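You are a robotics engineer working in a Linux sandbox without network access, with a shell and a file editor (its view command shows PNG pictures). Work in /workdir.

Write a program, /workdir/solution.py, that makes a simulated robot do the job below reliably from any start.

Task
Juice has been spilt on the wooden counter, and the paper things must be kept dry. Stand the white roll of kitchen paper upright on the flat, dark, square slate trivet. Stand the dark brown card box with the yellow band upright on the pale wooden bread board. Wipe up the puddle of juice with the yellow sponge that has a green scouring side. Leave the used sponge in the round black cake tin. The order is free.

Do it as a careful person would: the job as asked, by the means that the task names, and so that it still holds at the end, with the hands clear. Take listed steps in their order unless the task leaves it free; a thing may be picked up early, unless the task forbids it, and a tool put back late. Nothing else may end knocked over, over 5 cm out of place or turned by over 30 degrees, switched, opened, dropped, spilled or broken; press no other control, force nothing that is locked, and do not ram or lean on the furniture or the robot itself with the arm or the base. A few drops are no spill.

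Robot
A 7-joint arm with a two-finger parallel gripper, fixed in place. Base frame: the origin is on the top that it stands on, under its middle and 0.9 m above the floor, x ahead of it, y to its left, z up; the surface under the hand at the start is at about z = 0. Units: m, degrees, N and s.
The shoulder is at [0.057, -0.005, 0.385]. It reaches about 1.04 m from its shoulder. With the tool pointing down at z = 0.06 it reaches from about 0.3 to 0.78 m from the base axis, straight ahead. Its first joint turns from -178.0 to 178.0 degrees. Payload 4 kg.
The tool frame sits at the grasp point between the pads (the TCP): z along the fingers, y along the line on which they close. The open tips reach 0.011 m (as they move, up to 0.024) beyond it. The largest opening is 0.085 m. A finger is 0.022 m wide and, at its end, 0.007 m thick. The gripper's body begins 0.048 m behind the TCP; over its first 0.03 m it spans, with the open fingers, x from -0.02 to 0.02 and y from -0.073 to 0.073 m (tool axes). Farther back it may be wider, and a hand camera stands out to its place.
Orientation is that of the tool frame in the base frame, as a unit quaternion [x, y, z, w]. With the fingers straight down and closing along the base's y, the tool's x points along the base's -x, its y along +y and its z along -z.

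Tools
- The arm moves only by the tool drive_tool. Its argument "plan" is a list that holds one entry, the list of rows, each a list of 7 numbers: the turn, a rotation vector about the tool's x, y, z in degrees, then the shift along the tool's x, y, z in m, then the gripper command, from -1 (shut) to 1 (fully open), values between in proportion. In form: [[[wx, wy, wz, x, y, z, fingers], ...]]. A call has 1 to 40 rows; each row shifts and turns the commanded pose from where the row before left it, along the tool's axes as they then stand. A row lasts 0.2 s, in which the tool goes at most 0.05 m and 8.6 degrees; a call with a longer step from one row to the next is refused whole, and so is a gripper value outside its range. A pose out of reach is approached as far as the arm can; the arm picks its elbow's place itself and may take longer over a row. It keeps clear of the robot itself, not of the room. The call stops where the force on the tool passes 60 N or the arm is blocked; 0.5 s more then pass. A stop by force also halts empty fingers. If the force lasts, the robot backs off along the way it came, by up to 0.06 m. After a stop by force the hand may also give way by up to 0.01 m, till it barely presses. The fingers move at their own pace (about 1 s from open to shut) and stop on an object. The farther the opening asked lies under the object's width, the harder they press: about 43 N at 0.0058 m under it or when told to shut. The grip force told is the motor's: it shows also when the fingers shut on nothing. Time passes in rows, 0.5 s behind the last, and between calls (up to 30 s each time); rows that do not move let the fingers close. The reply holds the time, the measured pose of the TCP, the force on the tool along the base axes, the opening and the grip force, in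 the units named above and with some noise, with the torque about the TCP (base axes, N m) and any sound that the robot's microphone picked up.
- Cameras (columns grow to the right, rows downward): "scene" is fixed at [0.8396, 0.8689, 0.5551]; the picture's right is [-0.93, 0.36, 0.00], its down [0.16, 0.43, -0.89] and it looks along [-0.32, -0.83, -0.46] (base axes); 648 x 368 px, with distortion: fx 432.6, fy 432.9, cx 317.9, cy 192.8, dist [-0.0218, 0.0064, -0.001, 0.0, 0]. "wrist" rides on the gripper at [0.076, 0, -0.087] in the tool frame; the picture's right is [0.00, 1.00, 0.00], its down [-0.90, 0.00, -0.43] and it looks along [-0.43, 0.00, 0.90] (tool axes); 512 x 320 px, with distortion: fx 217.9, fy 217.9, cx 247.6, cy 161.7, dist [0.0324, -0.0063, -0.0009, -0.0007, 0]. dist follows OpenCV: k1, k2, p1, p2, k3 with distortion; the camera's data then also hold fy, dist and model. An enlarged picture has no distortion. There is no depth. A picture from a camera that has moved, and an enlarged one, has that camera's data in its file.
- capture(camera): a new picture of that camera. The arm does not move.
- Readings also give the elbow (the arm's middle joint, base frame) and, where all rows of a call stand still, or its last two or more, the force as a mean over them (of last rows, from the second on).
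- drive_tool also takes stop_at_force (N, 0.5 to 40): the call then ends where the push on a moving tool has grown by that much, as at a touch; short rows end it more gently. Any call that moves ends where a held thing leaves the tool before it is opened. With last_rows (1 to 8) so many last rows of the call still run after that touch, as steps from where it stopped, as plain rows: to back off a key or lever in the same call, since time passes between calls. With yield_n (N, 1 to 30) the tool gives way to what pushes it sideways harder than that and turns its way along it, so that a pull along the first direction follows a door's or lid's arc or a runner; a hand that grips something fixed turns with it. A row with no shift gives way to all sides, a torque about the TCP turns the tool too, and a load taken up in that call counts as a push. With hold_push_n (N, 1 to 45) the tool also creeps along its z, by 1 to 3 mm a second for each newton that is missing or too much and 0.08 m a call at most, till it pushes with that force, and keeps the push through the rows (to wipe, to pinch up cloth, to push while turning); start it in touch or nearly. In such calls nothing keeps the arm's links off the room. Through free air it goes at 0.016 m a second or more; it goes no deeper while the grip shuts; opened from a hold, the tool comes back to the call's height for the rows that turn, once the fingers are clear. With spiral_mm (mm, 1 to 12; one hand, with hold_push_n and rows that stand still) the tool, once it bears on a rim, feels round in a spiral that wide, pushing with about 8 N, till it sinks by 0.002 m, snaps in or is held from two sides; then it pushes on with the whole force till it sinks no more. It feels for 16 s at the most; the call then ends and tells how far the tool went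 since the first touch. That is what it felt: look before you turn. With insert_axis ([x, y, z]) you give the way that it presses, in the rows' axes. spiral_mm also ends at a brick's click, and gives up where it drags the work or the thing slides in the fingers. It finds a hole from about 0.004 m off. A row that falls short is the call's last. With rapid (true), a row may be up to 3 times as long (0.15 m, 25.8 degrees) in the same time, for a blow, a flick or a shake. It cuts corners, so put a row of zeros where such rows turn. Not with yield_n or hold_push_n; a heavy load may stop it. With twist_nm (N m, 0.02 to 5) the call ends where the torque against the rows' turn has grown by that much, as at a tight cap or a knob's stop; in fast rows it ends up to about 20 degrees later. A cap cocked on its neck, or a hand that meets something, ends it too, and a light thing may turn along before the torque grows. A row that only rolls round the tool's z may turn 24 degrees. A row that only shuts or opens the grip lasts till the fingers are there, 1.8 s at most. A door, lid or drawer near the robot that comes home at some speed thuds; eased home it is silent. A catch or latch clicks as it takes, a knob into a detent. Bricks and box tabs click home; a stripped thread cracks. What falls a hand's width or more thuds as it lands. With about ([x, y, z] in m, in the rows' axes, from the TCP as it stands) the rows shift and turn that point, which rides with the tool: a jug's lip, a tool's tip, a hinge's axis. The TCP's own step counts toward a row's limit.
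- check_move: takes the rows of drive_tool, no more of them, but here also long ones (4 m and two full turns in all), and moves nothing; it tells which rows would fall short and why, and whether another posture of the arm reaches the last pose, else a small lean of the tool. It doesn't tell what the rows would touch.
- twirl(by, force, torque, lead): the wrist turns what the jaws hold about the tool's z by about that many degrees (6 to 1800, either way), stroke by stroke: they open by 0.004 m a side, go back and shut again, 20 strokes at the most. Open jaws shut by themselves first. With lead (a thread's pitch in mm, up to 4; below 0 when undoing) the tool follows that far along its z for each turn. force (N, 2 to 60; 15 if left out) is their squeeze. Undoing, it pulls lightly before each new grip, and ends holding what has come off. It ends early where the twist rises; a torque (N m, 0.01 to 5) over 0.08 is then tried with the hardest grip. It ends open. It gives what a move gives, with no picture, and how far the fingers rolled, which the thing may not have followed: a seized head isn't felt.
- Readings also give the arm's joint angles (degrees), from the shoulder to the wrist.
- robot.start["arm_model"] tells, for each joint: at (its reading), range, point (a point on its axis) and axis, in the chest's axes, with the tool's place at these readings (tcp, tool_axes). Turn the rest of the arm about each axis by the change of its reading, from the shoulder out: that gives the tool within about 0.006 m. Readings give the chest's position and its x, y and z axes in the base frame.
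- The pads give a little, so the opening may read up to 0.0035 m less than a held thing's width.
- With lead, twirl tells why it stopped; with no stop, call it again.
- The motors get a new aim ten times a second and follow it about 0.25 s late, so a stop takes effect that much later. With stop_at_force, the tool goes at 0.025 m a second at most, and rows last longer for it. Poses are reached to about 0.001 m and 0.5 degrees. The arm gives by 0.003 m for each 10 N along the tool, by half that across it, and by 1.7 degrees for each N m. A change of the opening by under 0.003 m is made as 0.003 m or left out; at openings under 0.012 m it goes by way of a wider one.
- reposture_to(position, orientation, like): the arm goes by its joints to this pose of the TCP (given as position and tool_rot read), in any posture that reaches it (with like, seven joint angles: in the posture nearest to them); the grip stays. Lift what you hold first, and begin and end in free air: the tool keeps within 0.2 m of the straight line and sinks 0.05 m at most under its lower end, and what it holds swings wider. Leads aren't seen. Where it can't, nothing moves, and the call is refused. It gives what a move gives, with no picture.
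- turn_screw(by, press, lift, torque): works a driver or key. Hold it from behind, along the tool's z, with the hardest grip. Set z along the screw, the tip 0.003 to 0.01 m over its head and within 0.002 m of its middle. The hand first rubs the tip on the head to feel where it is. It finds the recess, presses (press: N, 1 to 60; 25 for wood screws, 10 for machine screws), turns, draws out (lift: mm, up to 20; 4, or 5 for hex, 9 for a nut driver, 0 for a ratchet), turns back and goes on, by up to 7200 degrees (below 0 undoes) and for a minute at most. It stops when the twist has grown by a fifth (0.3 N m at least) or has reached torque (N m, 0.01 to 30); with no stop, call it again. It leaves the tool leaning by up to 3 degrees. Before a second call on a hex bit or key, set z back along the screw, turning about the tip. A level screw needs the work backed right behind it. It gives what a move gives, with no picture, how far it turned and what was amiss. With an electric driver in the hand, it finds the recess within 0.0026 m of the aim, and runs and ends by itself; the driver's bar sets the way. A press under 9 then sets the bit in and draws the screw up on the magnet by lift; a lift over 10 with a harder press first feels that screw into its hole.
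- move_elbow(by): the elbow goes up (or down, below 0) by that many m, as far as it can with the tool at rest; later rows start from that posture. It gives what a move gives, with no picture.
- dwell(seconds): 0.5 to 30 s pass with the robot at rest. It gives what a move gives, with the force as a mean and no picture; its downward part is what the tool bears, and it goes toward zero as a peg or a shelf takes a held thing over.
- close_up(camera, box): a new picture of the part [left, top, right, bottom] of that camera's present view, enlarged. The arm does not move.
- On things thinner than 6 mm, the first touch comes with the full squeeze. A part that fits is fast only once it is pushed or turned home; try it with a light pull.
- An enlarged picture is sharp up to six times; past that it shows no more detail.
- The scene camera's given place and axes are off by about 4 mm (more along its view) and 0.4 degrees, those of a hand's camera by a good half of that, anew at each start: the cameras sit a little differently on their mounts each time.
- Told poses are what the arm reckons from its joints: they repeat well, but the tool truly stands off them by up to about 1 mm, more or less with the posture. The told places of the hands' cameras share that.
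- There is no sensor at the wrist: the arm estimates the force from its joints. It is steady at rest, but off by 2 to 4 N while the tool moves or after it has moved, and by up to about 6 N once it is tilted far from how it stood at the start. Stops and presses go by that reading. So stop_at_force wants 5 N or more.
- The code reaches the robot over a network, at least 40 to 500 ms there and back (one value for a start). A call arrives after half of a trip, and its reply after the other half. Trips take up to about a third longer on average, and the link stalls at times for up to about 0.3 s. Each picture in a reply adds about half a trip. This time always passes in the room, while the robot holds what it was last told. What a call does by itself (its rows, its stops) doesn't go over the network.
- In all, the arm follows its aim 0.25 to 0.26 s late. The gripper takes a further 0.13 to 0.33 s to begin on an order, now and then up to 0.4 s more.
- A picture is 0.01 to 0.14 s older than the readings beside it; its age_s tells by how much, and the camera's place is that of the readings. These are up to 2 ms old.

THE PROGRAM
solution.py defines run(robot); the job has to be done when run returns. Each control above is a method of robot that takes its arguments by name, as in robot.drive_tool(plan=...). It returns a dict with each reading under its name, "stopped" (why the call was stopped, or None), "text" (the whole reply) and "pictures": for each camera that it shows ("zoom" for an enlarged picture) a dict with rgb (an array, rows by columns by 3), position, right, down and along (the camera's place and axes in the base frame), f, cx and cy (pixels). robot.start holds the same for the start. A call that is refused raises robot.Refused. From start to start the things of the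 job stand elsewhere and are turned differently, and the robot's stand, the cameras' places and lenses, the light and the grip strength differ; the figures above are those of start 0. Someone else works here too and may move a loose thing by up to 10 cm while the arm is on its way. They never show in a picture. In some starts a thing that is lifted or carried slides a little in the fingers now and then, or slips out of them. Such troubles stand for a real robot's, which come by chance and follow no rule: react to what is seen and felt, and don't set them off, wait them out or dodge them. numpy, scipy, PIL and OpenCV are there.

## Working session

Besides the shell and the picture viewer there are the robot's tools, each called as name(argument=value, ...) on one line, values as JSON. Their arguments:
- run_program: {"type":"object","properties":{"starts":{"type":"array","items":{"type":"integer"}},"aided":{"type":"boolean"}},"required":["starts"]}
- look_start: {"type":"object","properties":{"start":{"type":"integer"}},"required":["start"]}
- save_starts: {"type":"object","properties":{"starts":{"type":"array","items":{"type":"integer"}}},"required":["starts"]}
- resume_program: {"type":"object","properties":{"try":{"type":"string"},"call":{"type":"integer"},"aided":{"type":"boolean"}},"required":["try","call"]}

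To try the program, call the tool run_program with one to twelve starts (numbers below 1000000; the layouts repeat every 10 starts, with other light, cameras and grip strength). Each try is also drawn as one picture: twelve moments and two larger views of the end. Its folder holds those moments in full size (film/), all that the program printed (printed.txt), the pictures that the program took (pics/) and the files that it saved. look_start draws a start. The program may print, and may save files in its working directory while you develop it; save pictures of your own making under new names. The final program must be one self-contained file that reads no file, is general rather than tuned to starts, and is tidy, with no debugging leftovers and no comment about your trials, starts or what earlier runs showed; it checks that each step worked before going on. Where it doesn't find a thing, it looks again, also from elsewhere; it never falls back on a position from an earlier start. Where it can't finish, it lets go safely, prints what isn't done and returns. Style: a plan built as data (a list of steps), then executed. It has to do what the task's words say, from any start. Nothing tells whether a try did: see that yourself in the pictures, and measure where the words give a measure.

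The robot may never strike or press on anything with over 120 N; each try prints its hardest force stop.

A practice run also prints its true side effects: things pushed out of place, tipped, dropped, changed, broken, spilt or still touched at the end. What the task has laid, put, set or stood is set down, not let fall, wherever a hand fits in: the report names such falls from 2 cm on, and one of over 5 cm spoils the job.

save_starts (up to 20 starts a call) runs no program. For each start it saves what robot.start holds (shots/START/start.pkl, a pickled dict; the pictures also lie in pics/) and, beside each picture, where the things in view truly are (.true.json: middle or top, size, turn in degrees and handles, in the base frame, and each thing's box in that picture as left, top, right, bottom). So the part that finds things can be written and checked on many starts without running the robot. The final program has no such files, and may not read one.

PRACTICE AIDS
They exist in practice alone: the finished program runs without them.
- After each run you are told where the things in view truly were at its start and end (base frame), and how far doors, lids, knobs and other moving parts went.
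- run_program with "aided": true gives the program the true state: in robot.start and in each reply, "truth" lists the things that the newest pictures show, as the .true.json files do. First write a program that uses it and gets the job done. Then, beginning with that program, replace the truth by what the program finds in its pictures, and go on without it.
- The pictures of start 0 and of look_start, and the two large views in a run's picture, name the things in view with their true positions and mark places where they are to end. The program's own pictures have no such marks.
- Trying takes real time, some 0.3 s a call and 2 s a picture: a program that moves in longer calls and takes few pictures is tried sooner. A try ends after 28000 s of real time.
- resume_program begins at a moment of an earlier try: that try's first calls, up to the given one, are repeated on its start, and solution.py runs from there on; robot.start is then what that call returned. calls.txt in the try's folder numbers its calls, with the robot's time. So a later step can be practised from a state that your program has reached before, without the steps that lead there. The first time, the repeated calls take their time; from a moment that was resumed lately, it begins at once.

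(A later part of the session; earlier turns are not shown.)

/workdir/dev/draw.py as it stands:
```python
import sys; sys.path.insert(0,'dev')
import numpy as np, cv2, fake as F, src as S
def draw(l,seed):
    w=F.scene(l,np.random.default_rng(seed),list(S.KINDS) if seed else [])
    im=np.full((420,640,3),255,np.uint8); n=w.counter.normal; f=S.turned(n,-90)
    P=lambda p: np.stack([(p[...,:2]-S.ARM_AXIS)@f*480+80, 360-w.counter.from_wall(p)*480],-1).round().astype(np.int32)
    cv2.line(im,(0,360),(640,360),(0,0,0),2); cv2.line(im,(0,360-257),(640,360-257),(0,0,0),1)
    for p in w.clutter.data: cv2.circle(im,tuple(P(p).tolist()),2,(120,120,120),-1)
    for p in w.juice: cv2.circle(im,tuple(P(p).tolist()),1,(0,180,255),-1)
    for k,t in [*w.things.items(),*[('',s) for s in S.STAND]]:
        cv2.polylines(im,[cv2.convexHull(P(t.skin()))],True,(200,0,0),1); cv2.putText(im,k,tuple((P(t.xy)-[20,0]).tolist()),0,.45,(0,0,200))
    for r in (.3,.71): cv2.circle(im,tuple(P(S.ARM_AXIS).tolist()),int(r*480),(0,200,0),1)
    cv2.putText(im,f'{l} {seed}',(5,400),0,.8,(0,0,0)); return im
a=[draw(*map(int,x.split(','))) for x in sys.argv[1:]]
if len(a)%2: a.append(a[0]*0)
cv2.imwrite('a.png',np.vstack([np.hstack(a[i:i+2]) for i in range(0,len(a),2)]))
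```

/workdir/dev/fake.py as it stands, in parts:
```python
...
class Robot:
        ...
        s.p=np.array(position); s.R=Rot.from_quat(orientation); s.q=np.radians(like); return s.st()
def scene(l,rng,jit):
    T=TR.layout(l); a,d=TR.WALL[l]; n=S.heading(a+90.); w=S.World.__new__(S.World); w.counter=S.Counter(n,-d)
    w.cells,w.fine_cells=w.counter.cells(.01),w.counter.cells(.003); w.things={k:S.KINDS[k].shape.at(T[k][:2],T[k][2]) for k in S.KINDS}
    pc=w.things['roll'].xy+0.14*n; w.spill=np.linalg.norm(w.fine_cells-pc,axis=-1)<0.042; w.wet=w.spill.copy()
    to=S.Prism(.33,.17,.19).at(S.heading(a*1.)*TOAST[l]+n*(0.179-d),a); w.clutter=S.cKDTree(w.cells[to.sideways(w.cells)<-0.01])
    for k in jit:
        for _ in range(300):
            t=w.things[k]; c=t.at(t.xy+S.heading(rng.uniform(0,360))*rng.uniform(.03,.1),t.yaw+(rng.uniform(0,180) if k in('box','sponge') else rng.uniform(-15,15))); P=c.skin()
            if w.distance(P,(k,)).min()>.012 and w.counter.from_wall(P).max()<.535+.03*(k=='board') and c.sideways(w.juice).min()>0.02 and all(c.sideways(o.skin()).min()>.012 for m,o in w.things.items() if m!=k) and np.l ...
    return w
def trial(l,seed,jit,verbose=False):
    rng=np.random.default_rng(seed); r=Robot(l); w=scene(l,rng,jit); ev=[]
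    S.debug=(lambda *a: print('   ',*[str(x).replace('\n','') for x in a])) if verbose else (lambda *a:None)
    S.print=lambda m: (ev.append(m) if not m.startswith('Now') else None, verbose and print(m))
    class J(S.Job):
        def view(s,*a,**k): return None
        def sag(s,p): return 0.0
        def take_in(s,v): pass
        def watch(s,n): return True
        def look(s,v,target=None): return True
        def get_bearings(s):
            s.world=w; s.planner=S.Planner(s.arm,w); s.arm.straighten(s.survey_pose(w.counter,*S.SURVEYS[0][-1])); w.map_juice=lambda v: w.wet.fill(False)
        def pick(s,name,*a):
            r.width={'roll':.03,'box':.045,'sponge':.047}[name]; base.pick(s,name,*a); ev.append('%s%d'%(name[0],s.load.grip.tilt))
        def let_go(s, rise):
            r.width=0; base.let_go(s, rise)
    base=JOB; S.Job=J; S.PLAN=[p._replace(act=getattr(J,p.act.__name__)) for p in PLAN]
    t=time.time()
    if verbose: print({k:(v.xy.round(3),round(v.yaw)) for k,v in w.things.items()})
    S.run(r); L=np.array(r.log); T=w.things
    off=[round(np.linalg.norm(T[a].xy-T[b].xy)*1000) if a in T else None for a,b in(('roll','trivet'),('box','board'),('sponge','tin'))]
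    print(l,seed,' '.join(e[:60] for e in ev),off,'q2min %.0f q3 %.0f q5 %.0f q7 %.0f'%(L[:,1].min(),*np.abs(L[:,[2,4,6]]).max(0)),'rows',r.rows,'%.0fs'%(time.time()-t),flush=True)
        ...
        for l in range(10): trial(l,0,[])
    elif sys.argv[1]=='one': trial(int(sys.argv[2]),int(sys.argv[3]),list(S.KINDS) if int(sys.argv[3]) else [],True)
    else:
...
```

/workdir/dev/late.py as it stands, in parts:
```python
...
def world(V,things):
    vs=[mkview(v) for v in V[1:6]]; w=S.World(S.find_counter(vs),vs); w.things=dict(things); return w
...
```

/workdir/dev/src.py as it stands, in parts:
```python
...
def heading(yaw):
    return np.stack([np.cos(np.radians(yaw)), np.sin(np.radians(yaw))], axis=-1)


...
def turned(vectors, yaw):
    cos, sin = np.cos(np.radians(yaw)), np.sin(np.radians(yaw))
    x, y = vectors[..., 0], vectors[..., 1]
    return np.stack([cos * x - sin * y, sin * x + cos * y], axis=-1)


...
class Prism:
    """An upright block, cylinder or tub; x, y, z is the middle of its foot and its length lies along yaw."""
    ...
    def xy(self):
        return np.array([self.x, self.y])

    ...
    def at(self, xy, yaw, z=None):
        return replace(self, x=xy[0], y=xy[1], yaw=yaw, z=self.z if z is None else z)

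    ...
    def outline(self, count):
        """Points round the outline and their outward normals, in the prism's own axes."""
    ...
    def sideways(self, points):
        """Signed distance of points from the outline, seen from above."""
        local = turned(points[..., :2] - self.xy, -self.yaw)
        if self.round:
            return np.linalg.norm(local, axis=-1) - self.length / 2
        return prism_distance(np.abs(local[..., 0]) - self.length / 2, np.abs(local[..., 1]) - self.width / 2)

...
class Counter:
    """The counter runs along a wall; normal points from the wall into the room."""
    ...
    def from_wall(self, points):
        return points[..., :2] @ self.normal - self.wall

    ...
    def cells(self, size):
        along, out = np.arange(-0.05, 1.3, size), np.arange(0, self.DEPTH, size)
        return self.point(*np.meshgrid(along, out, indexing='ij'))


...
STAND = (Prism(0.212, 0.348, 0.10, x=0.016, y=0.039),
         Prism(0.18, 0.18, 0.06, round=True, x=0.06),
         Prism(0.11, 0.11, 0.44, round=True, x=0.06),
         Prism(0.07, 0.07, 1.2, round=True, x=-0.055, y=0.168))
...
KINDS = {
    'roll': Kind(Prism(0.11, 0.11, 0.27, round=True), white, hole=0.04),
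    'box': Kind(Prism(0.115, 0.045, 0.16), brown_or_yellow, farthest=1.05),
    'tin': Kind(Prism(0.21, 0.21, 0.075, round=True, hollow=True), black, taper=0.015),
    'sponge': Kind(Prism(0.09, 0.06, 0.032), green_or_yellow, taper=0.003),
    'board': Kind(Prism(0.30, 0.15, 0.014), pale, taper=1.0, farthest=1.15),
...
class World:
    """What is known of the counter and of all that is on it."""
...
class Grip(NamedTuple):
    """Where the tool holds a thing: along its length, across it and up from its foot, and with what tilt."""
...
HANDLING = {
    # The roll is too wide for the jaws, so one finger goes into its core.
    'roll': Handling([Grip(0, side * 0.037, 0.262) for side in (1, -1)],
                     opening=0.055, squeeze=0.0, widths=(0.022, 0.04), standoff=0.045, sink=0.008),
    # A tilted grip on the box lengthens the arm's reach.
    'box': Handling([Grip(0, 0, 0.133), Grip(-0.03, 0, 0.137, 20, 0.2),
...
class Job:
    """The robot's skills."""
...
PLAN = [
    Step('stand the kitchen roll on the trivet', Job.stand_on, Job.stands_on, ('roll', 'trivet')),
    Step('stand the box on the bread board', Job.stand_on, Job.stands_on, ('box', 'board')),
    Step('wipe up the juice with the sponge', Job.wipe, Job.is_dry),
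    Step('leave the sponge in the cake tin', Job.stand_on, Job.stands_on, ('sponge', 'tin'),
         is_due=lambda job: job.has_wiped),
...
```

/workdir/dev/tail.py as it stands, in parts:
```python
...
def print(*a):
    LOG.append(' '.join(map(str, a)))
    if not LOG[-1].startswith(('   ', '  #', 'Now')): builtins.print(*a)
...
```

View /workdir/a.png

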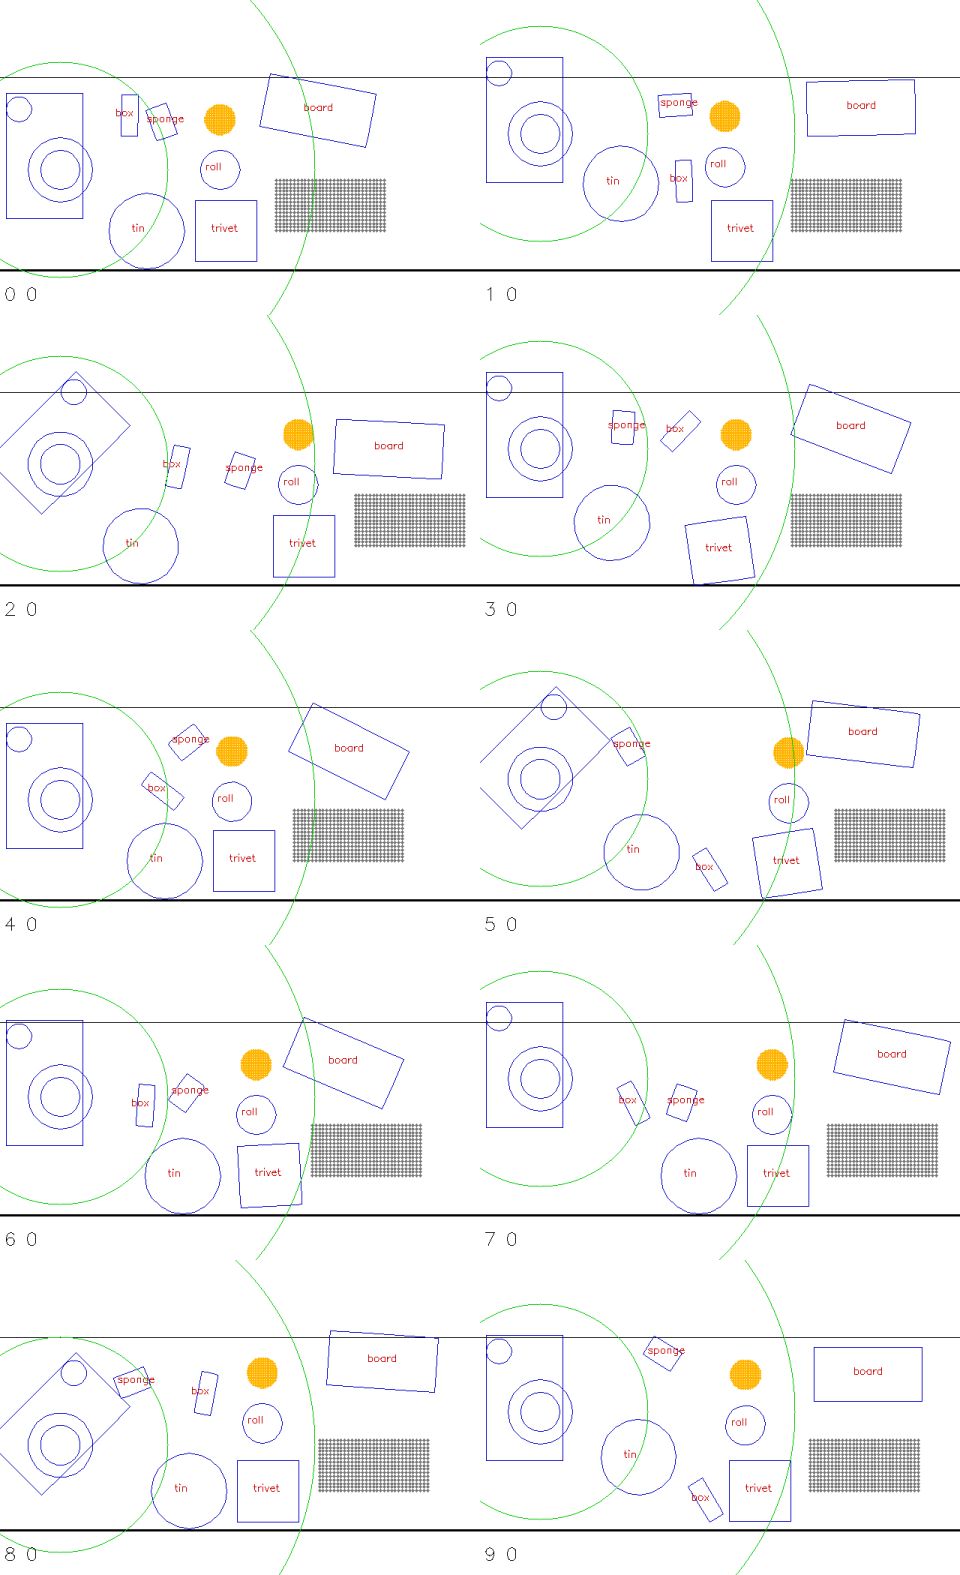

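```bash
cd /workdir && cat > /tmp/g.py <<'EOF'
import sys; sys.path.insert(0,'dev')
import numpy as np, fake as F, src as S, truth as TR
for l in range(10):
    w=F.scene(l,None,[]); n=w.counter.normal; f=S.turned(n,-90); a=TR.WALL[l][0]
    print(l,TR.WALL[l],F.TOAST[l],' '.join('%s(%.3f %.3f %4.0f r%.2f)'%(k[:3],t.xy@f,w.counter.from_wall(t.xy),(t.yaw-a)%180,np.linalg.norm(t.xy)) for k,t in w.things.items()))
    g=[]
    for k in ('box','sponge'):
        t=w.things[k]; pts,_=t.outline(200); P=t.xy+S.turned(pts,t.yaw)
        d={m:o.sideways(P).min() for m,o in w.things.items() if m!=k}; d['wall']=w.counter.from_wall(P).min(); d['edge']=.535-w.counter.from_wall(P).max(); d['stand']=S.STAND[0].sideways(P).min()
        print('    ',k,{m:round(float(v),3) for m,v in d.items() if v<.09})
EOF
python /tmp/g.py
```

```text
0 (0, 0.279) 0.811 rol(0.504 0.279    0 r0.50) box(0.253 0.430   89 r0.29) tin(0.300 0.109    0 r0.34) spo(0.341 0.412  110 r0.37) boa(0.776 0.444  169 r0.79) tri(0.520 0.109    0 r0.55)
     box {'sponge': 0.022, 'edge': 0.047}
     sponge {'box': 0.022, 'edge': 0.071}
1 (0, 0.379) 0.911 rol(0.573 0.287   20 r0.58) box(0.459 0.248   92 r0.48) tin(0.284 0.240    2 r0.32) spo(0.435 0.459    4 r0.44) boa(0.951 0.451    1 r0.95) tri(0.620 0.109    0 r0.68)
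     box {'roll': 0.038, 'tin': 0.048, 'trivet': 0.052}
     sponge {'edge': 0.043}
2 (45, 0.379) 1.011 rol(0.704 0.279    0 r0.71) box(0.368 0.329   78 r0.37) tin(0.266 0.109    7 r0.38) spo(0.542 0.318   71 r0.55) boa(0.955 0.378  177 r0.96) tri(0.720 0.109    0 r0.77)
     box {'tin': 0.077}
     sponge {'roll': 0.081}
3 (0, 0.379) 0.911 rol(0.604 0.279    0 r0.61) box(0.450 0.428   46 r0.45) tin(0.259 0.173  119 r0.33) spo(0.290 0.438   86 r0.30) boa(0.922 0.435  159 r0.92) tri(0.559 0.095    8 r0.63)
     box {'sponge': 0.077, 'edge': 0.051}
     sponge {'box': 0.076, 'edge': 0.05}
4 (0, 0.279) 0.861 rol(0.537 0.274   11 r0.54) box(0.344 0.304  142 r0.34) tin(0.350 0.109    0 r0.39) spo(0.413 0.439   39 r0.44) boa(0.862 0.414  153 r0.87) tri(0.570 0.109    0 r0.59)
     box {'roll': 0.08, 'tin': 0.04, 'sponge': 0.076}
     sponge {'box': 0.076, 'edge': 0.045}
5 (45, 0.379) 1.011 rol(0.733 0.270   88 r0.74) box(0.514 0.086  122 r0.59) tin(0.323 0.134   81 r0.41) spo(0.286 0.426  120 r0.29) boa(0.939 0.461  173 r0.94) tri(0.729 0.103   99 r0.78)
     box {'tin': 0.037, 'trivet': 0.087, 'wall': 0.025}
     sponge {'edge': 0.055, 'stand': 0.004}
6 (0, 0.329) 0.911 rol(0.604 0.279    0 r0.61) box(0.297 0.305   86 r0.30) tin(0.400 0.109    0 r0.46) spo(0.410 0.339   53 r0.41) boa(0.846 0.423  157 r0.85) tri(0.642 0.111   93 r0.68)
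     box {'tin': 0.057, 'sponge': 0.038}
     sponge {'box': 0.039, 'tin': 0.072}
7 (0, 0.379) 1.011 rol(0.704 0.279    0 r0.71) box(0.319 0.312  117 r0.33) tin(0.500 0.109    0 r0.57) spo(0.453 0.313   70 r0.46) boa(1.037 0.440  168 r1.04) tri(0.720 0.109    0 r0.77)
     box {'sponge': 0.046}
     sponge {'box': 0.046, 'tin': 0.051}
8 (45, 0.279) 0.911 rol(0.604 0.297   92 r0.60) box(0.448 0.380   79 r0.46) tin(0.400 0.109    0 r0.43) spo(0.243 0.410   21 r0.28) boa(0.937 0.469  176 r0.96) tri(0.620 0.109    0 r0.64)
     box {}
     sponge {'edge': 0.081, 'stand': -0.002}
9 (0, 0.329) 0.961 rol(0.630 0.292    6 r0.63) box(0.520 0.084  121 r0.57) tin(0.333 0.203    2 r0.36) spo(0.399 0.491  148 r0.43) boa(0.970 0.433    0 r0.98) tri(0.670 0.109    0 r0.71)
     box {'tin': 0.056, 'trivet': 0.017, 'wall': 0.024}
     sponge {'edge': -0.005}
```

```bash
cd /workdir && python - <<'EOF'
s=open('dev/fake.py').read()
s=s.replace("def scene(l,rng,jit):\n","""def made(l,rng):
    U=rng.uniform; a=rng.choice([0,0,45]); d=rng.choice([.279,.329,.379]); to_=rng.choice([.811,.861,.911,.911,.961,1.011,1.011]+([1.061] if FAR else []))
    n=S.heading(a+90.); f=S.heading(a*1.); w=S.World.__new__(S.World); w.counter=S.Counter(n,-d); w.cells,w.fine_cells=w.counter.cells(.01),w.counter.cells(.003); w.things={}
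    P=lambda u,v: f*u+n*(v-d); to=S.Prism(.33,.17,.19).at(P(to_,.179),a); w.clutter=S.cKDTree(w.cells[to.sideways(w.cells)<-0.01])
    pc=P(to_-.307,.42); w.spill=np.linalg.norm(w.fine_cells-pc,axis=-1)<0.042; w.wet=w.spill.copy()
    spec={'roll':lambda:(to_-.307+U(-.035,.035),U(.265,.3),0),'trivet':lambda:(to_-.291+U(-.06,.03),U(.095,.115),U(-10,10)),'tin':lambda:(U(.26,.5),max(.109,U(0,.25)),0),
          'board':lambda:(to_+U(-.07,.04),U(.378,.47),U(150,185)),'box':lambda:(U(.25,to_-.38),U(.08,.45),U(40,145)),'sponge':lambda:(U(.24,to_-.42),U(.25,.49),U(0,180))}
    for k,g in spec.items():
        for _ in range(500):
            u,v,y=g(); c=S.KINDS[k].shape.at(P(u,v),a+y); pts,_=c.outline(80); Q=c.xy+S.turned(pts,c.yaw); gap=.018 if k in('box','sponge') else .005
            if (np.linalg.norm(c.xy)>.28 and (k=='board' or FAR or np.linalg.norm(c.xy)<.79) and w.counter.from_wall(Q).min()>(.02 if k=='box' else 0) and to.sideways(Q).min()>0 and S.STAND[0].sideways(Q).min()>(-.002 if k=='sponge' else .02)
                and c.sideways(w.juice).min()>.02 and all(o.sideways(Q).min()>gap for o in w.things.values())): w.things[k]=c; break
        else: return made(l,rng)
    return w
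import os; FAR=bool(os.environ.get('FAR'))
def scene(l,rng,jit):
    if l>=10: return made(l,rng)
""")
s=s.replace("rng=np.random.default_rng(seed); r=Robot(l); w=","rng=np.random.default_rng(seed); r=Robot(l%10); w=")
s=s.replace("    elif sys.argv[1]=='one'","    elif sys.argv[1]=='gen':\n        for seed in range(int(sys.argv[2]),int(sys.argv[3])): trial(10,seed,[])\n    elif sys.argv[1]=='one'")
open('dev/fake.py','w').write(s)
EOF
(timeout 570 python dev/fake.py gen 1 71 > /tmp/f1.txt 2>&1 & timeout 570 python dev/fake.py gen 71 141 > /tmp/f2.txt 2>&1; wait); cat /tmp/f1.txt /tmp/f2.txt | wc -l; cat /tmp/f1.txt /tmp/f2.txt | sed 's/Trouble: there is no clear way within reach/NW/g' | grep "NW\|Not\|Trouble\|Error"| cut -c1-260
```

```text
140
10 10 r0   NW b20 s0 All done. [0, 10, 0] q2min 6 q3 44 q5 41 q7 144 rows 591 4s
10 59 r0   NW   NW s0   NW   NW   NW   NW Not done: stand the box on the bread board [0, 798, 0] q2min 9 q3 32 q5 25 q7 109 rows 558 7s
10 74 r0 b35 s12   NW s0 All done. [0, 0, 0] q2min 6 q3 45 q5 78 q7 133 rows 755 9s
10 77 r0   NW b35 s0 All done. [0, 14, 0] q2min 6 q3 43 q5 46 q7 145 rows 626 5s
10 90 r0   NW b20 b0 s0 All done. [0, 80, 0] q2min 7 q3 44 q5 56 q7 149 rows 696 11s
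10 94 r0 b0 b48 s12   NW s0 All done. [0, 30, 0] q2min 6 q3 54 q5 64 q7 140 rows 808 11s
10 111 r0   NW b20 s0 All done. [0, 73, 0] q2min 8 q3 33 q5 25 q7 147 rows 552 5s
10 117 r0 b20   NW   NW   NW   NW   NW   NW Not done: wipe up the juice with the sponge; leave the spong [0, 0, 166] q2min 12 q3 29 q5 28 q7 122 rows 559 5s
10 123 r0 b0 b48 s12   NW s0 All done. [0, 0, 0] q2min 6 q3 47 q5 77 q7 149 rows 877 11s
10 134 r0 b20 s12   NW s0 All done. [0, 20, 0] q2min 7 q3 55 q5 109 q7 143 rows 700 9s
10 135 r0   NW b20 b48 s0 All done. [0, 0, 0] q2min 6 q3 41 q5 61 q7 148 rows 733 7s
```

```bash
cd /workdir && python dev/draw.py 10,59 10,117 10,10 10,90 10,74 10,134; (FAR=1 timeout 500 python dev/fake.py gen 201 241 > /tmp/f1.txt 2>&1 & FAR=1 timeout 500 python dev/fake.py gen 241 281 > /tmp/f2.txt 2>&1; wait); cat /tmp/f1.txt /tmp/f2.txt | wc -l; cat /tmp/f1.txt /tmp/f2.txt | sed 's/Trouble: there is no clear way within reach/NW/g' | grep "NW\|Not\|Trouble\|Error"| cut -c1-260
```

```text
80
10 203 r0   NW   NW s0 b48 All done. [14, 61, 0] q2min 7 q3 41 q5 56 q7 128 rows 657 16s
10 204   NW   NW   NW   NW s12   NW   NW b0 b48   NW   NW Not done: stand the kitchen roll on the trivet [181, 70, 0] q2min 9 q3 40 q5 25 q7 109 rows 831 14s
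10 217   NW   NW   NW   NW s0   NW   NW b35   NW   NW Not done: stand the kitchen roll on the trivet [177, 41, 0] q2min 8 q3 37 q5 33 q7 117 rows 738 15s
10 218   NW   NW   NW   NW s0   NW   NW b48   NW   NW Not done: stand the kitchen roll on the trivet [194, 20, 0] q2min 10 q3 43 q5 43 q7 133 rows 734 15s
10 230   NW   NW   NW   NW s0   NW   NW b0 b48   NW   NW Not done: stand the kitchen roll on the trivet [190, 60, 0] q2min 8 q3 29 q5 29 q7 136 rows 819 18s
10 234 r0   NW   NW s0   NW   NW   NW   NW Not done: stand the box on the bread board [0, 635, 0] q2min 7 q3 48 q5 46 q7 122 rows 572 7s
10 235   Trouble: the place for the roll is out of reach   Trouble: the place for the roll is out of reach   NW   NW s12   Trouble: the place for the roll is out of reach   Trouble: the place for the roll is out of reach b0 b48   Trouble: the place for the rol
10 236   NW   NW   NW   NW s0   NW   NW b0 b48   NW   NW Not done: stand the kitchen roll on the trivet [188, 60, 0] q2min 11 q3 41 q5 52 q7 122 rows 834 19s
10 245 r0   NW   NW s0 b20 All done. [0, 0, 0] q2min 7 q3 41 q5 29 q7 110 rows 588 20s
10 248   Trouble: the place for the roll is out of reach   Trouble: the place for the roll is out of reach   NW   NW s0   Trouble: the place for the roll is out of reach   Trouble: the place for the roll is out of reach b35   Trouble: the place for the roll is
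10 249   Trouble: the place for the roll is out of reach   Trouble: the place for the roll is out of reach   NW   NW s-12   Trouble: the place for the roll is out of reach   Trouble: the place for the roll is out of reach b0 b48   Trouble: the place for the ro
10 252   NW   NW   NW   NW s0   NW   NW b35   NW   NW Not done: stand the kitchen roll on the trivet [181, 85, 0] q2min 7 q3 40 q5 25 q7 116 rows 708 15s
10 254   NW   NW   NW   NW s-12   NW   NW b35   NW   NW Not done: stand the kitchen roll on the trivet [167, 30, 0] q2min 8 q3 44 q5 33 q7 140 rows 725 14s
10 255   Trouble: the place for the roll is out of reach   Trouble: the place for the roll is out of reach   NW   NW s12   Trouble: the place for the roll is out of reach   Trouble: the place for the roll is out of reach b35   Trouble: the place for the roll i
10 258   NW   NW   NW   NW s0   NW   NW b0 b48   NW   NW Not done: stand the kitchen roll on the trivet [157, 60, 0] q2min 10 q3 45 q5 35 q7 116 rows 818 17s
10 267   NW   NW   NW   NW s0   NW   NW b35   NW   NW Not done: stand the kitchen roll on the trivet [157, 81, 0] q2min 10 q3 41 q5 44 q7 116 rows 741 16s
10 275   Trouble: the place for the roll is out of reach   Trouble: the place for the roll is out of reach b0 b48 s0   Trouble: the place for the roll is out of reach   Trouble: the place for the roll is out of reach   Trouble: the place for the roll is out of
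```

View /workdir/a.png

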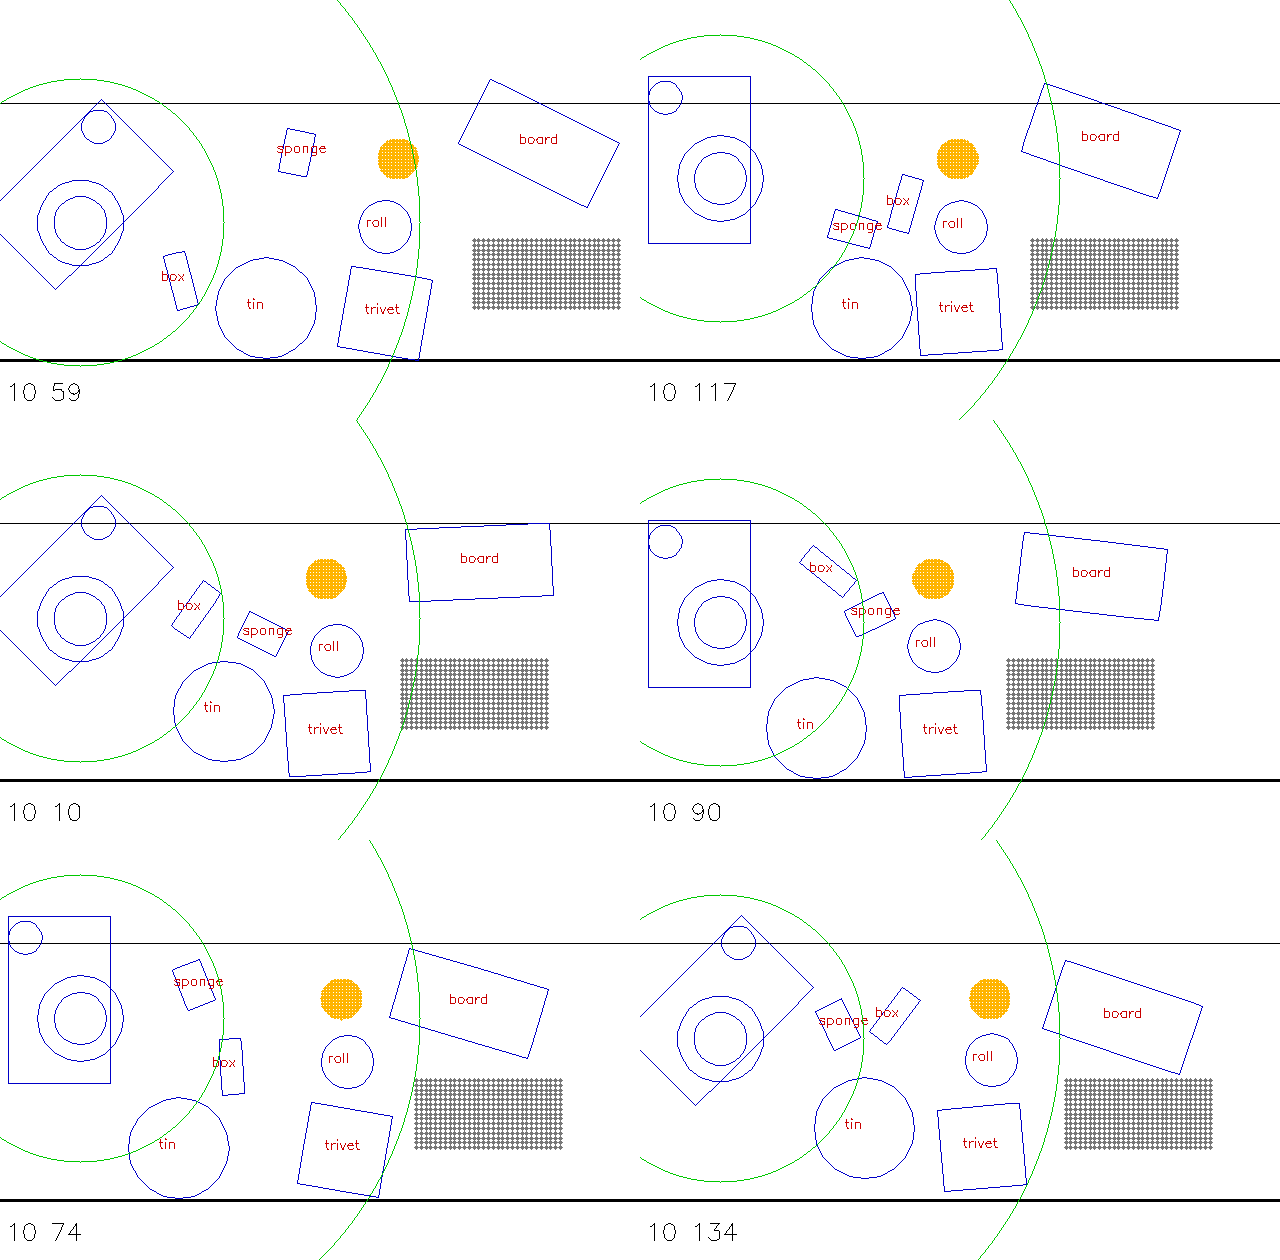

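```bash
cd /workdir && (cat dev/src.py dev/tail.py; cat <<'EOF'
del PLAN[1:]
_gb = Job.get_bearings
def gb(self):
    _gb(self)
    tilt = 12 if abs(self.world.counter.normal[0]) < .3 else 22
    print('tilt', tilt)
    HANDLING['roll'] = HANDLING['roll']._replace(grips=[Grip(-0.001, side * 0.037, 0.262, tilt) for side in (1, -1)], opening=0.062, widths=(0.022, 0.046))
Job.get_bearings = gb
EOF
) > solution.py
```

```text
(no output)
```

run_program(starts=[7,6,2,5], aided=true)

```text
start 7: the program ran to its end; ended at 81 s after 43 calls; force stops 0; side effects: table sponge was laid on the spill, not wiped over it; picture: runs/025_start7/film.png
truly, at the start (base frame, m): kitchen roll middle [0.704, -0.1, 0.135], turned 180.0 degrees; trivet middle [0.72, -0.27, 0.004], turned 180.0 degrees; chicory box middle [0.319, -0.067, 0.08], turned 117.0 degrees; bread board middle [1.037, 0.061, 0.007], turned -12.0 degrees; sponge middle [0.453, -0.066, 0.016]; cake tin middle [0.5, -0.27, 0.038], turned 180.0 degrees
truly, at the end (base frame, m): kitchen roll middle [0.725, -0.274, 0.143], turned 160.0 degrees; trivet middle [0.72, -0.27, 0.004], turned 180.0 degrees; chicory box middle [0.319, -0.067, 0.08], turned 117.0 degrees; bread board middle [1.037, 0.061, 0.007], turned -12.0 degrees; sponge middle [0.453, -0.066, 0.016]; cake tin middle [0.5, -0.27, 0.038], turned 180.0 degrees
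truly, parts that move: toaster browning dial turns from 0 (shut) to 250 (open) degrees: 100 at the start, 100 to 100 on the way, 100 at the end; toaster cancel button slides from 0 (shut) to 2 (open) mm: -0 at the start, -0 to -0 on the way, -0 at the end; toaster lever slides from 0 (shut) to 76 (open) mm: -0 at the start, -0 to -0 on the way, -0 at the end
tilt 12
All done.
cpu 11

start 6: the program ran to its end; ended at 92 s after 43 calls; force stops 0; side effects: table sponge was laid on the spill, not wiped over it; picture: runs/025_start6/film.png
truly, at the start (base frame, m): kitchen roll middle [0.604, -0.05, 0.135], turned 180.0 degrees; trivet middle [0.642, -0.218, 0.004], turned 93.0 degrees; chicory box middle [0.297, -0.024, 0.08], turned -94.0 degrees; bread board middle [0.846, 0.094, 0.007], turned 157.0 degrees; sponge middle [0.41, 0.01, 0.016]; cake tin middle [0.4, -0.22, 0.038], turned 180.0 degrees
truly, at the end (base frame, m): kitchen roll middle [0.643, -0.22, 0.143], turned 172.0 degrees; trivet middle [0.642, -0.218, 0.004], turned 93.0 degrees; chicory box middle [0.297, -0.024, 0.08], turned -94.0 degrees; bread board middle [0.846, 0.094, 0.007], turned 157.0 degrees; sponge middle [0.41, 0.01, 0.016]; cake tin middle [0.4, -0.22, 0.038], turned 180.0 degrees; toaster lever middle [0.88, -0.15, 0.125], slid to -0.0 (shut 0.0, open 0.076); toaster middle [0.911, -0.15, 0.095], turned -90.0 degrees
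truly, parts that move: toaster lever slides from 0 (shut) to 76 (open) mm: -0 at the start, -0 to -0 on the way, -0 at the end; toaster browning dial turns from 0 (shut) to 250 (open) degrees: 100 at the start, 100 to 100 on the way, 100 at the end; toaster cancel button slides from 0 (shut) to 2 (open) mm: -0 at the start, -0 to -0 on the way, -0 at the end
tilt 12
All done.
cpu 11

start 2: the program ran to its end; ended at 80 s after 43 calls; force stops 0; side effects: table sponge was laid on the spill, not wiped over it; picture: runs/025_start2/film.png
truly, at the start (base frame, m): kitchen roll middle [0.568, 0.427, 0.135], turned -135.0 degrees; trivet middle [0.7, 0.318, 0.004], turned -135.0 degrees; chicory box middle [0.296, 0.225, 0.08], turned -57.0 degrees; bread board middle [0.676, 0.675, 0.007], turned -138.0 degrees; sponge middle [0.426, 0.34, 0.016]; cake tin middle [0.379, -0.003, 0.038], turned -128.0 degrees; apple juice bottle stopper middle [0.17, -0.212, 0.266], turned -135.0 degrees; apple juice bottle middle [0.17, -0.212, 0.128], turned -135.0 degrees
truly, at the end (base frame, m): kitchen roll middle [0.704, 0.315, 0.143], turned -151.0 degrees; trivet middle [0.7, 0.318, 0.004], turned -135.0 degrees; chicory box middle [0.296, 0.225, 0.08], turned -57.0 degrees; bread board middle [0.676, 0.675, 0.007], turned -138.0 degrees; sponge middle [0.426, 0.34, 0.016]; cake tin middle [0.379, -0.003, 0.038], turned -128.0 degrees
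truly, parts that move: toaster lever slides from 0 (shut) to 76 (open) mm: -0 at the start, -0 to -0 on the way, -0 at the end; toaster browning dial turns from 0 (shut) to 250 (open) degrees: 100 at the start, 100 to 100 on the way, 100 at the end; toaster cancel button slides from 0 (shut) to 2 (open) mm: -0 at the start, -0 to -0 on the way, -0 at the end
tilt 22
All done.
cpu 11

start 5: the program ran to its end; ended at 91 s after 43 calls; force stops 0; side effects: table sponge was laid on the spill, not wiped over it; picture: runs/025_start5/film.png
truly, at the start (base frame, m): kitchen roll middle [0.595, 0.441, 0.135], turned -47.0 degrees; trivet middle [0.711, 0.32, 0.004], turned 144.0 degrees; chicory box middle [0.571, 0.156, 0.08], turned -13.0 degrees; bread board middle [0.606, 0.722, 0.007], turned -142.0 degrees; sponge middle [0.169, 0.235, 0.016]; cake tin middle [0.402, 0.054, 0.038], turned 126.0 degrees; apple juice bottle stopper middle [0.17, -0.212, 0.266], turned -135.0 degrees; apple juice bottle middle [0.17, -0.212, 0.128], turned -135.0 degrees
truly, at the end (base frame, m): kitchen roll middle [0.71, 0.323, 0.143], turned -65.0 degrees; trivet middle [0.711, 0.32, 0.004], turned 144.0 degrees; chicory box middle [0.571, 0.156, 0.08], turned -13.0 degrees; bread board middle [0.606, 0.722, 0.007], turned -142.0 degrees; sponge middle [0.169, 0.235, 0.016]; cake tin middle [0.402, 0.054, 0.038], turned 126.0 degrees
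truly, parts that move: toaster lever slides from 0 (shut) to 76 (open) mm: -0 at the start, -0 to -0 on the way, -0 at the end; toaster browning dial turns from 0 (shut) to 250 (open) degrees: 100 at the start, 100 to 100 on the way, 100 at the end; toaster cancel button slides from 0 (shut) to 2 (open) mm: -0 at the start, -0 to -0 on the way, -0 at the end
tilt 22
All done.
cpu 11
```

```bash
cd /workdir && for s in 7 2 5; do sed -n '/^Now/,$p' runs/025_start$s/log.txt | grep -v "locate\|choose" | head -22 | cut -c1-230; echo; done
```

```text
Now: stand the kitchen roll on the trivet
  #15 drive t=32 [0.7999, 0.0144, 0.3989] [11.0, 38.9, 25.8, 64.5, -33.2, 48.5, 30.3] F [1.8, -1.0, -0.9] op 0.0624 0.0  
  #16 drive t=34 [0.7065, -0.0618, 0.3418] [8.8, 43.2, 33.4, 60.2, -26.7, 71.2, 20.9] F [1.0, -0.7, -1.9] op 0.0624 0.1  
  #17 picture 6 [(' roll', [0.704, -0.1, 0.135], 180.0, 0), ('y box', [0.319, -0.067, 0.08], 117.0, 0), ('ponge', [0.453, -0.066, 0.016], None, None)]
  #18 drive t=36 [0.7049, -0.065, 0.3069] [8.7, 44.3, 32.3, 64.7, -27.3, 65.9, 22.5] F [-0.4, -1.4, 1.0] op 0.0624 0.1  
  #19 drive t=38 [0.7041, -0.0639, 0.2619] [8.8, 46.1, 30.7, 69.8, -28.3, 58.7, 24.5] F [-1.9, -2.6, -1.5] op 0.0624 0.1  
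  #20 drive t=40 [0.7041, -0.0637, 0.2625] [8.7, 46.4, 30.8, 69.1, -28.1, 59.6, 24.2] F [0.0, -1.1, -0.6] op 0.0331 23.7  
  #21 drive t=42 [0.7042, -0.0647, 0.2962] [9.2, 44.6, 32.6, 66.5, -27.8, 63.8, 23.1] F [-0.2, -1.4, -1.7] op 0.0329 27.4  
  #22 drive t=46 [0.7191, -0.1514, 0.2937] [1.1, 49.0, 34.0, 58.4, -29.2, 67.5, 17.7] F [0.8, -0.7, -1.5] op 0.0324 27.7  
  #23 picture 7 [(' roll', [0.715, -0.188, 0.167], 170.0, 1), ('y box', [0.319, -0.067, 0.08], 117.0, 0), ('ponge', [0.453, -0.066, 0.016], None, None)]
  #24 drive t=51 [0.7355, -0.2377, 0.2952] [-7.6, 55.9, 36.6, 43.5, -31.8, 75.3, 10.1] F [-1.2, -2.8, -1.5] op 0.0324 26.9  
  #25 picture 8 [(' roll', [0.725, -0.273, 0.168], 159.0, 1), ('y box', [0.319, -0.067, 0.08], 117.0, 0), ('ponge', [0.453, -0.066, 0.016], None, None)]
  #26 drive t=54 [0.7356, -0.2381, 0.2707] [-7.3, 56.8, 35.9, 46.4, -31.8, 71.9, 10.9] F [0.9, -1.2, -0.2] op 0.0324 27.3 stopped in row 9: the force on the tool changed by as much as was aske 
    touch [  0.736  -0.238   0.271 -22.157  11.911]
  #27 drive t=56 [0.7356, -0.2382, 0.2707] [-7.3, 56.8, 35.9, 46.3, -31.8, 71.9, 10.9] F [0.7, -1.4, -0.2] op 0.0432 0.5  
  #28 drive t=57 [0.7358, -0.2379, 0.2614] [-7.2, 57.2, 35.6, 47.2, -31.9, 70.7, 11.1] F [1.2, -0.8, 1.3] op 0.0619 0.0  
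  #29 drive t=58 [0.7359, -0.2379, 0.2623] [-7.2, 57.1, 35.6, 47.2, -31.9, 70.7, 11.1] F [1.5, -1.2, 1.3] op 0.0619 0.1  
  #30 drive t=60 [0.7351, -0.2376, 0.3162] [-8.3, 55.3, 36.0, 40.5, -30.3, 78.3, 8.6] F [-1.0, -0.9, -1.4] op 0.0619 0.1  
  #31 drive t=63 [0.8, 0.0143, 0.4007] [11.5, 38.8, 26.4, 64.8, -33.2, 48.2, 30.3] F [0.0, -2.9, -1.3] op 0.0619 0.1  
  #32 repos t=65 [0.8002, 0.0145, 0.4003] [-2.7, 37.7, -1.9, 64.1, -7.9, 43.9, 15.6] F [0.3, -0.8, -1.2] op 0.0619 0.0  
  #33 drive t=67 [0.8002, 0.0146, 0.4003] [-2.7, 37.7, -1.8, 64.1, -8.0, 43.9, 15.6] F [0.2, -0.9, -1.2] op 0.0852 0.1  
  #34 picture 9 [(' roll', [0.725, -0.274, 0.143], 160.0, 0), ('y box', [0.319, -0.067, 0.08], 117.0, 0), ('ponge', [0.453, -0.066, 0.016], None, None)]

Now: stand the kitchen roll on the trivet
  #16 drive t=38 [0.5458, 0.56, 0.4008] [49.8, 37.6, 5.9, 64.2, -12.9, 44.2, 15.3] F [0.7, -2.7, 0.4] op 0.0625 0.1  
  #17 drive t=41 [0.5447, 0.4551, 0.3422] [48.4, 36.4, 10.6, 71.3, -10.0, 51.2, 8.7] F [0.5, -1.7, -0.3] op 0.0625 0.1  
  #18 picture 6 [(' roll', [0.568, 0.427, 0.135], -135.0, 0), ('y box', [0.296, 0.225, 0.08], -57.0, 0), ('ponge', [0.426, 0.34, 0.016], None, None)]
  #19 drive t=42 [0.5451, 0.4512, 0.3065] [48.6, 37.9, 11.3, 75.6, -11.9, 45.7, 10.7] F [0.1, -1.4, -0.4] op 0.0625 0.1  
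  #20 drive t=45 [0.5453, 0.4504, 0.2622] [48.0, 40.5, 10.1, 79.3, -12.5, 39.2, 11.7] F [0.9, -1.0, -0.6] op 0.0625 0.1  
  #21 drive t=47 [0.5453, 0.451, 0.2638] [48.1, 40.4, 10.1, 79.5, -12.5, 38.9, 11.6] F [-1.7, -1.2, 1.4] op 0.0344 37.2  
  #22 drive t=48 [0.5454, 0.4503, 0.2948] [48.1, 38.3, 10.5, 77.1, -11.7, 43.4, 10.8] F [-0.2, -0.9, -2.8] op 0.034 33.5  
  #23 drive t=52 [0.6153, 0.3993, 0.2944] [42.2, 41.3, 12.7, 71.7, -12.7, 46.1, 8.9] F [-1.0, -1.1, -2.6] op 0.0337 38.8  
  #24 picture 7 [(' roll', [0.639, 0.373, 0.166], -140.0, 0), ('y box', [0.296, 0.225, 0.08], -57.0, 0), ('ponge', [0.426, 0.34, 0.016], None, None)]
  #25 drive t=57 [0.6863, 0.3466, 0.2948] [36.8, 45.9, 15.7, 62.8, -13.4, 50.7, 4.5] F [-0.5, -0.7, -2.9] op 0.0337 39.4  
  #26 picture 8 [(' roll', [0.704, 0.317, 0.166], -150.0, 0), ('y box', [0.296, 0.225, 0.08], -57.0, 0), ('ponge', [0.426, 0.34, 0.016], None, None)]
  #27 drive t=59 [0.6858, 0.3477, 0.272] [37.8, 47.3, 17.2, 64.7, -15.2, 47.9, 5.4] F [-0.9, -0.7, -0.1] op 0.0331 39.4 stopped in row 9: the force on the tool changed by as much as was aske 
    touch [ 0.686  0.348  0.272 25.867 22.017]
  #28 drive t=61 [0.6863, 0.3466, 0.2719] [37.7, 47.3, 17.2, 64.7, -15.2, 47.9, 5.5] F [0.4, -1.0, 0.0] op 0.0436 0.1  
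  #29 drive t=62 [0.6856, 0.3483, 0.264] [37.4, 47.7, 16.6, 65.4, -15.6, 46.8, 5.9] F [0.5, -1.8, -1.4] op 0.0628 0.0  
  #30 drive t=63 [0.6856, 0.3482, 0.2643] [37.4, 47.7, 16.6, 65.4, -15.6, 46.8, 5.9] F [0.5, -1.8, -1.3] op 0.0628 0.1  
  #31 drive t=65 [0.6858, 0.347, 0.317] [37.3, 45.0, 17.2, 60.6, -14.4, 54.1, 4.7] F [0.3, -0.9, -1.3] op 0.0628 0.1  
  #32 drive t=67 [0.5449, 0.5607, 0.3998] [51.1, 37.7, 7.6, 64.2, -13.3, 44.4, 15.3] F [0.4, -0.4, -1.5] op 0.0628 0.0  
  #33 drive t=69 [0.5453, 0.5598, 0.3996] [50.5, 37.6, 7.0, 64.2, -13.6, 44.4, 16.2] F [-0.8, -2.3, -0.7] op 0.0851 0.2  
  #34 picture 9 [(' roll', [0.704, 0.315, 0.143], -151.0, 0), ('y box', [0.296, 0.225, 0.08], -57.0, 0), ('ponge', [0.426, 0.34, 0.016], None, None)]
  #35 drive t=72 [0.4747, 0.4051, 0.4296] [32.4, 40.8, -14.1, 45.1, -3.1, 95.2, 91.0] F [0.4, -0.6, -1.3] op 0.0851 0.0  

Now: stand the kitchen roll on the trivet
  #16 drive t=43 [0.5463, 0.5599, 0.3995] [51.2, 37.7, 8.3, 64.2, -14.4, 44.4, 15.9] F [-0.7, -1.0, 0.8] op 0.0624 0.0  
  #17 drive t=45 [0.5695, 0.4654, 0.3427] [48.6, 39.8, 14.1, 65.6, -14.1, 53.7, 11.7] F [-0.6, -0.4, 1.6] op 0.0624 0.1  
  #18 picture 6 [(' roll', [0.595, 0.441, 0.135], -47.0, 0), ('y box', [0.571, 0.156, 0.08], -13.0, 0), ('ponge', [0.169, 0.235, 0.016], None, None)]
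  #19 drive t=46 [0.5687, 0.4654, 0.3065] [48.5, 41.6, 13.3, 68.7, -14.3, 49.3, 12.2] F [-1.1, -1.4, 0.4] op 0.0624 0.1  
  #20 drive t=49 [0.5701, 0.4647, 0.262] [48.3, 44.2, 12.5, 72.3, -14.5, 43.1, 13.0] F [0.0, -1.1, 1.3] op 0.0624 0.1  
  #21 drive t=52 [0.5695, 0.4647, 0.2629] [48.2, 44.2, 12.4, 72.1, -14.6, 43.5, 13.0] F [-0.5, -1.4, 3.7] op 0.0348 22.7  
  #22 drive t=54 [0.5699, 0.4656, 0.295] [48.3, 42.2, 12.7, 69.7, -13.9, 47.4, 12.1] F [0.1, -0.2, -1.1] op 0.0344 26.6  
  #23 drive t=58 [0.6321, 0.4087, 0.2945] [42.7, 43.8, 15.0, 67.2, -14.9, 48.1, 9.3] F [0.0, -1.1, -1.1] op 0.0344 26.6  
  #24 picture 7 [(' roll', [0.655, 0.384, 0.167], -56.0, 1), ('y box', [0.571, 0.156, 0.08], -13.0, 0), ('ponge', [0.169, 0.235, 0.016], None, None)]
  #25 drive t=63 [0.692, 0.3521, 0.294] [38.4, 47.4, 19.4, 60.5, -16.6, 52.4, 6.3] F [-0.8, 0.9, -1.2] op 0.0344 26.5  
  #26 picture 8 [(' roll', [0.711, 0.322, 0.167], -66.0, 1), ('y box', [0.571, 0.156, 0.08], -13.0, 0), ('ponge', [0.169, 0.235, 0.016], None, None)]
  #27 drive t=66 [0.6928, 0.3535, 0.2706] [37.9, 49.0, 18.5, 61.4, -17.1, 50.3, 6.6] F [-0.7, -0.6, -0.1] op 0.0344 26.0 stopped in row 8: the force on the tool changed by as much as was aske 
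    touch [ 0.693  0.353  0.271 26.238 21.415]
  #28 drive t=67 [0.692, 0.3525, 0.2704] [37.9, 48.6, 18.4, 62.5, -17.2, 49.2, 6.9] F [-0.6, -0.8, -0.1] op 0.0448 0.2  
  #29 drive t=69 [0.6932, 0.3537, 0.2633] [37.9, 49.4, 18.3, 62.0, -17.2, 49.2, 6.8] F [-1.2, -1.4, -0.1] op 0.0616 0.0  
  #30 drive t=70 [0.6933, 0.3537, 0.2629] [37.9, 49.5, 18.3, 62.0, -17.2, 49.3, 6.7] F [-1.4, -1.7, -0.1] op 0.0616 0.1  
  #31 drive t=72 [0.6924, 0.3528, 0.316] [37.7, 46.8, 18.9, 57.1, -15.9, 56.6, 5.4] F [0.4, -1.1, 0.9] op 0.062 0.1  
  #32 drive t=75 [0.5454, 0.5598, 0.4007] [51.5, 37.6, 9.0, 64.3, -15.5, 44.5, 17.0] F [-1.4, -1.5, 0.2] op 0.0616 0.0  
  #33 drive t=77 [0.5456, 0.5595, 0.4002] [51.3, 37.6, 8.9, 64.4, -15.6, 44.5, 17.1] F [-1.5, -1.7, 0.3] op 0.0853 0.0  
  #34 picture 9 [(' roll', [0.71, 0.323, 0.143], -65.0, 0), ('y box', [0.571, 0.156, 0.08], -13.0, 0), ('ponge', [0.169, 0.235, 0.016], None, None)]
  #35 drive t=81 [0.4756, 0.4043, 0.4296] [33.2, 41.1, -12.1, 44.3, -4.2, 96.1, 92.4] F [-0.5, -0.6, -1.2] op 0.0853 0.1  
```

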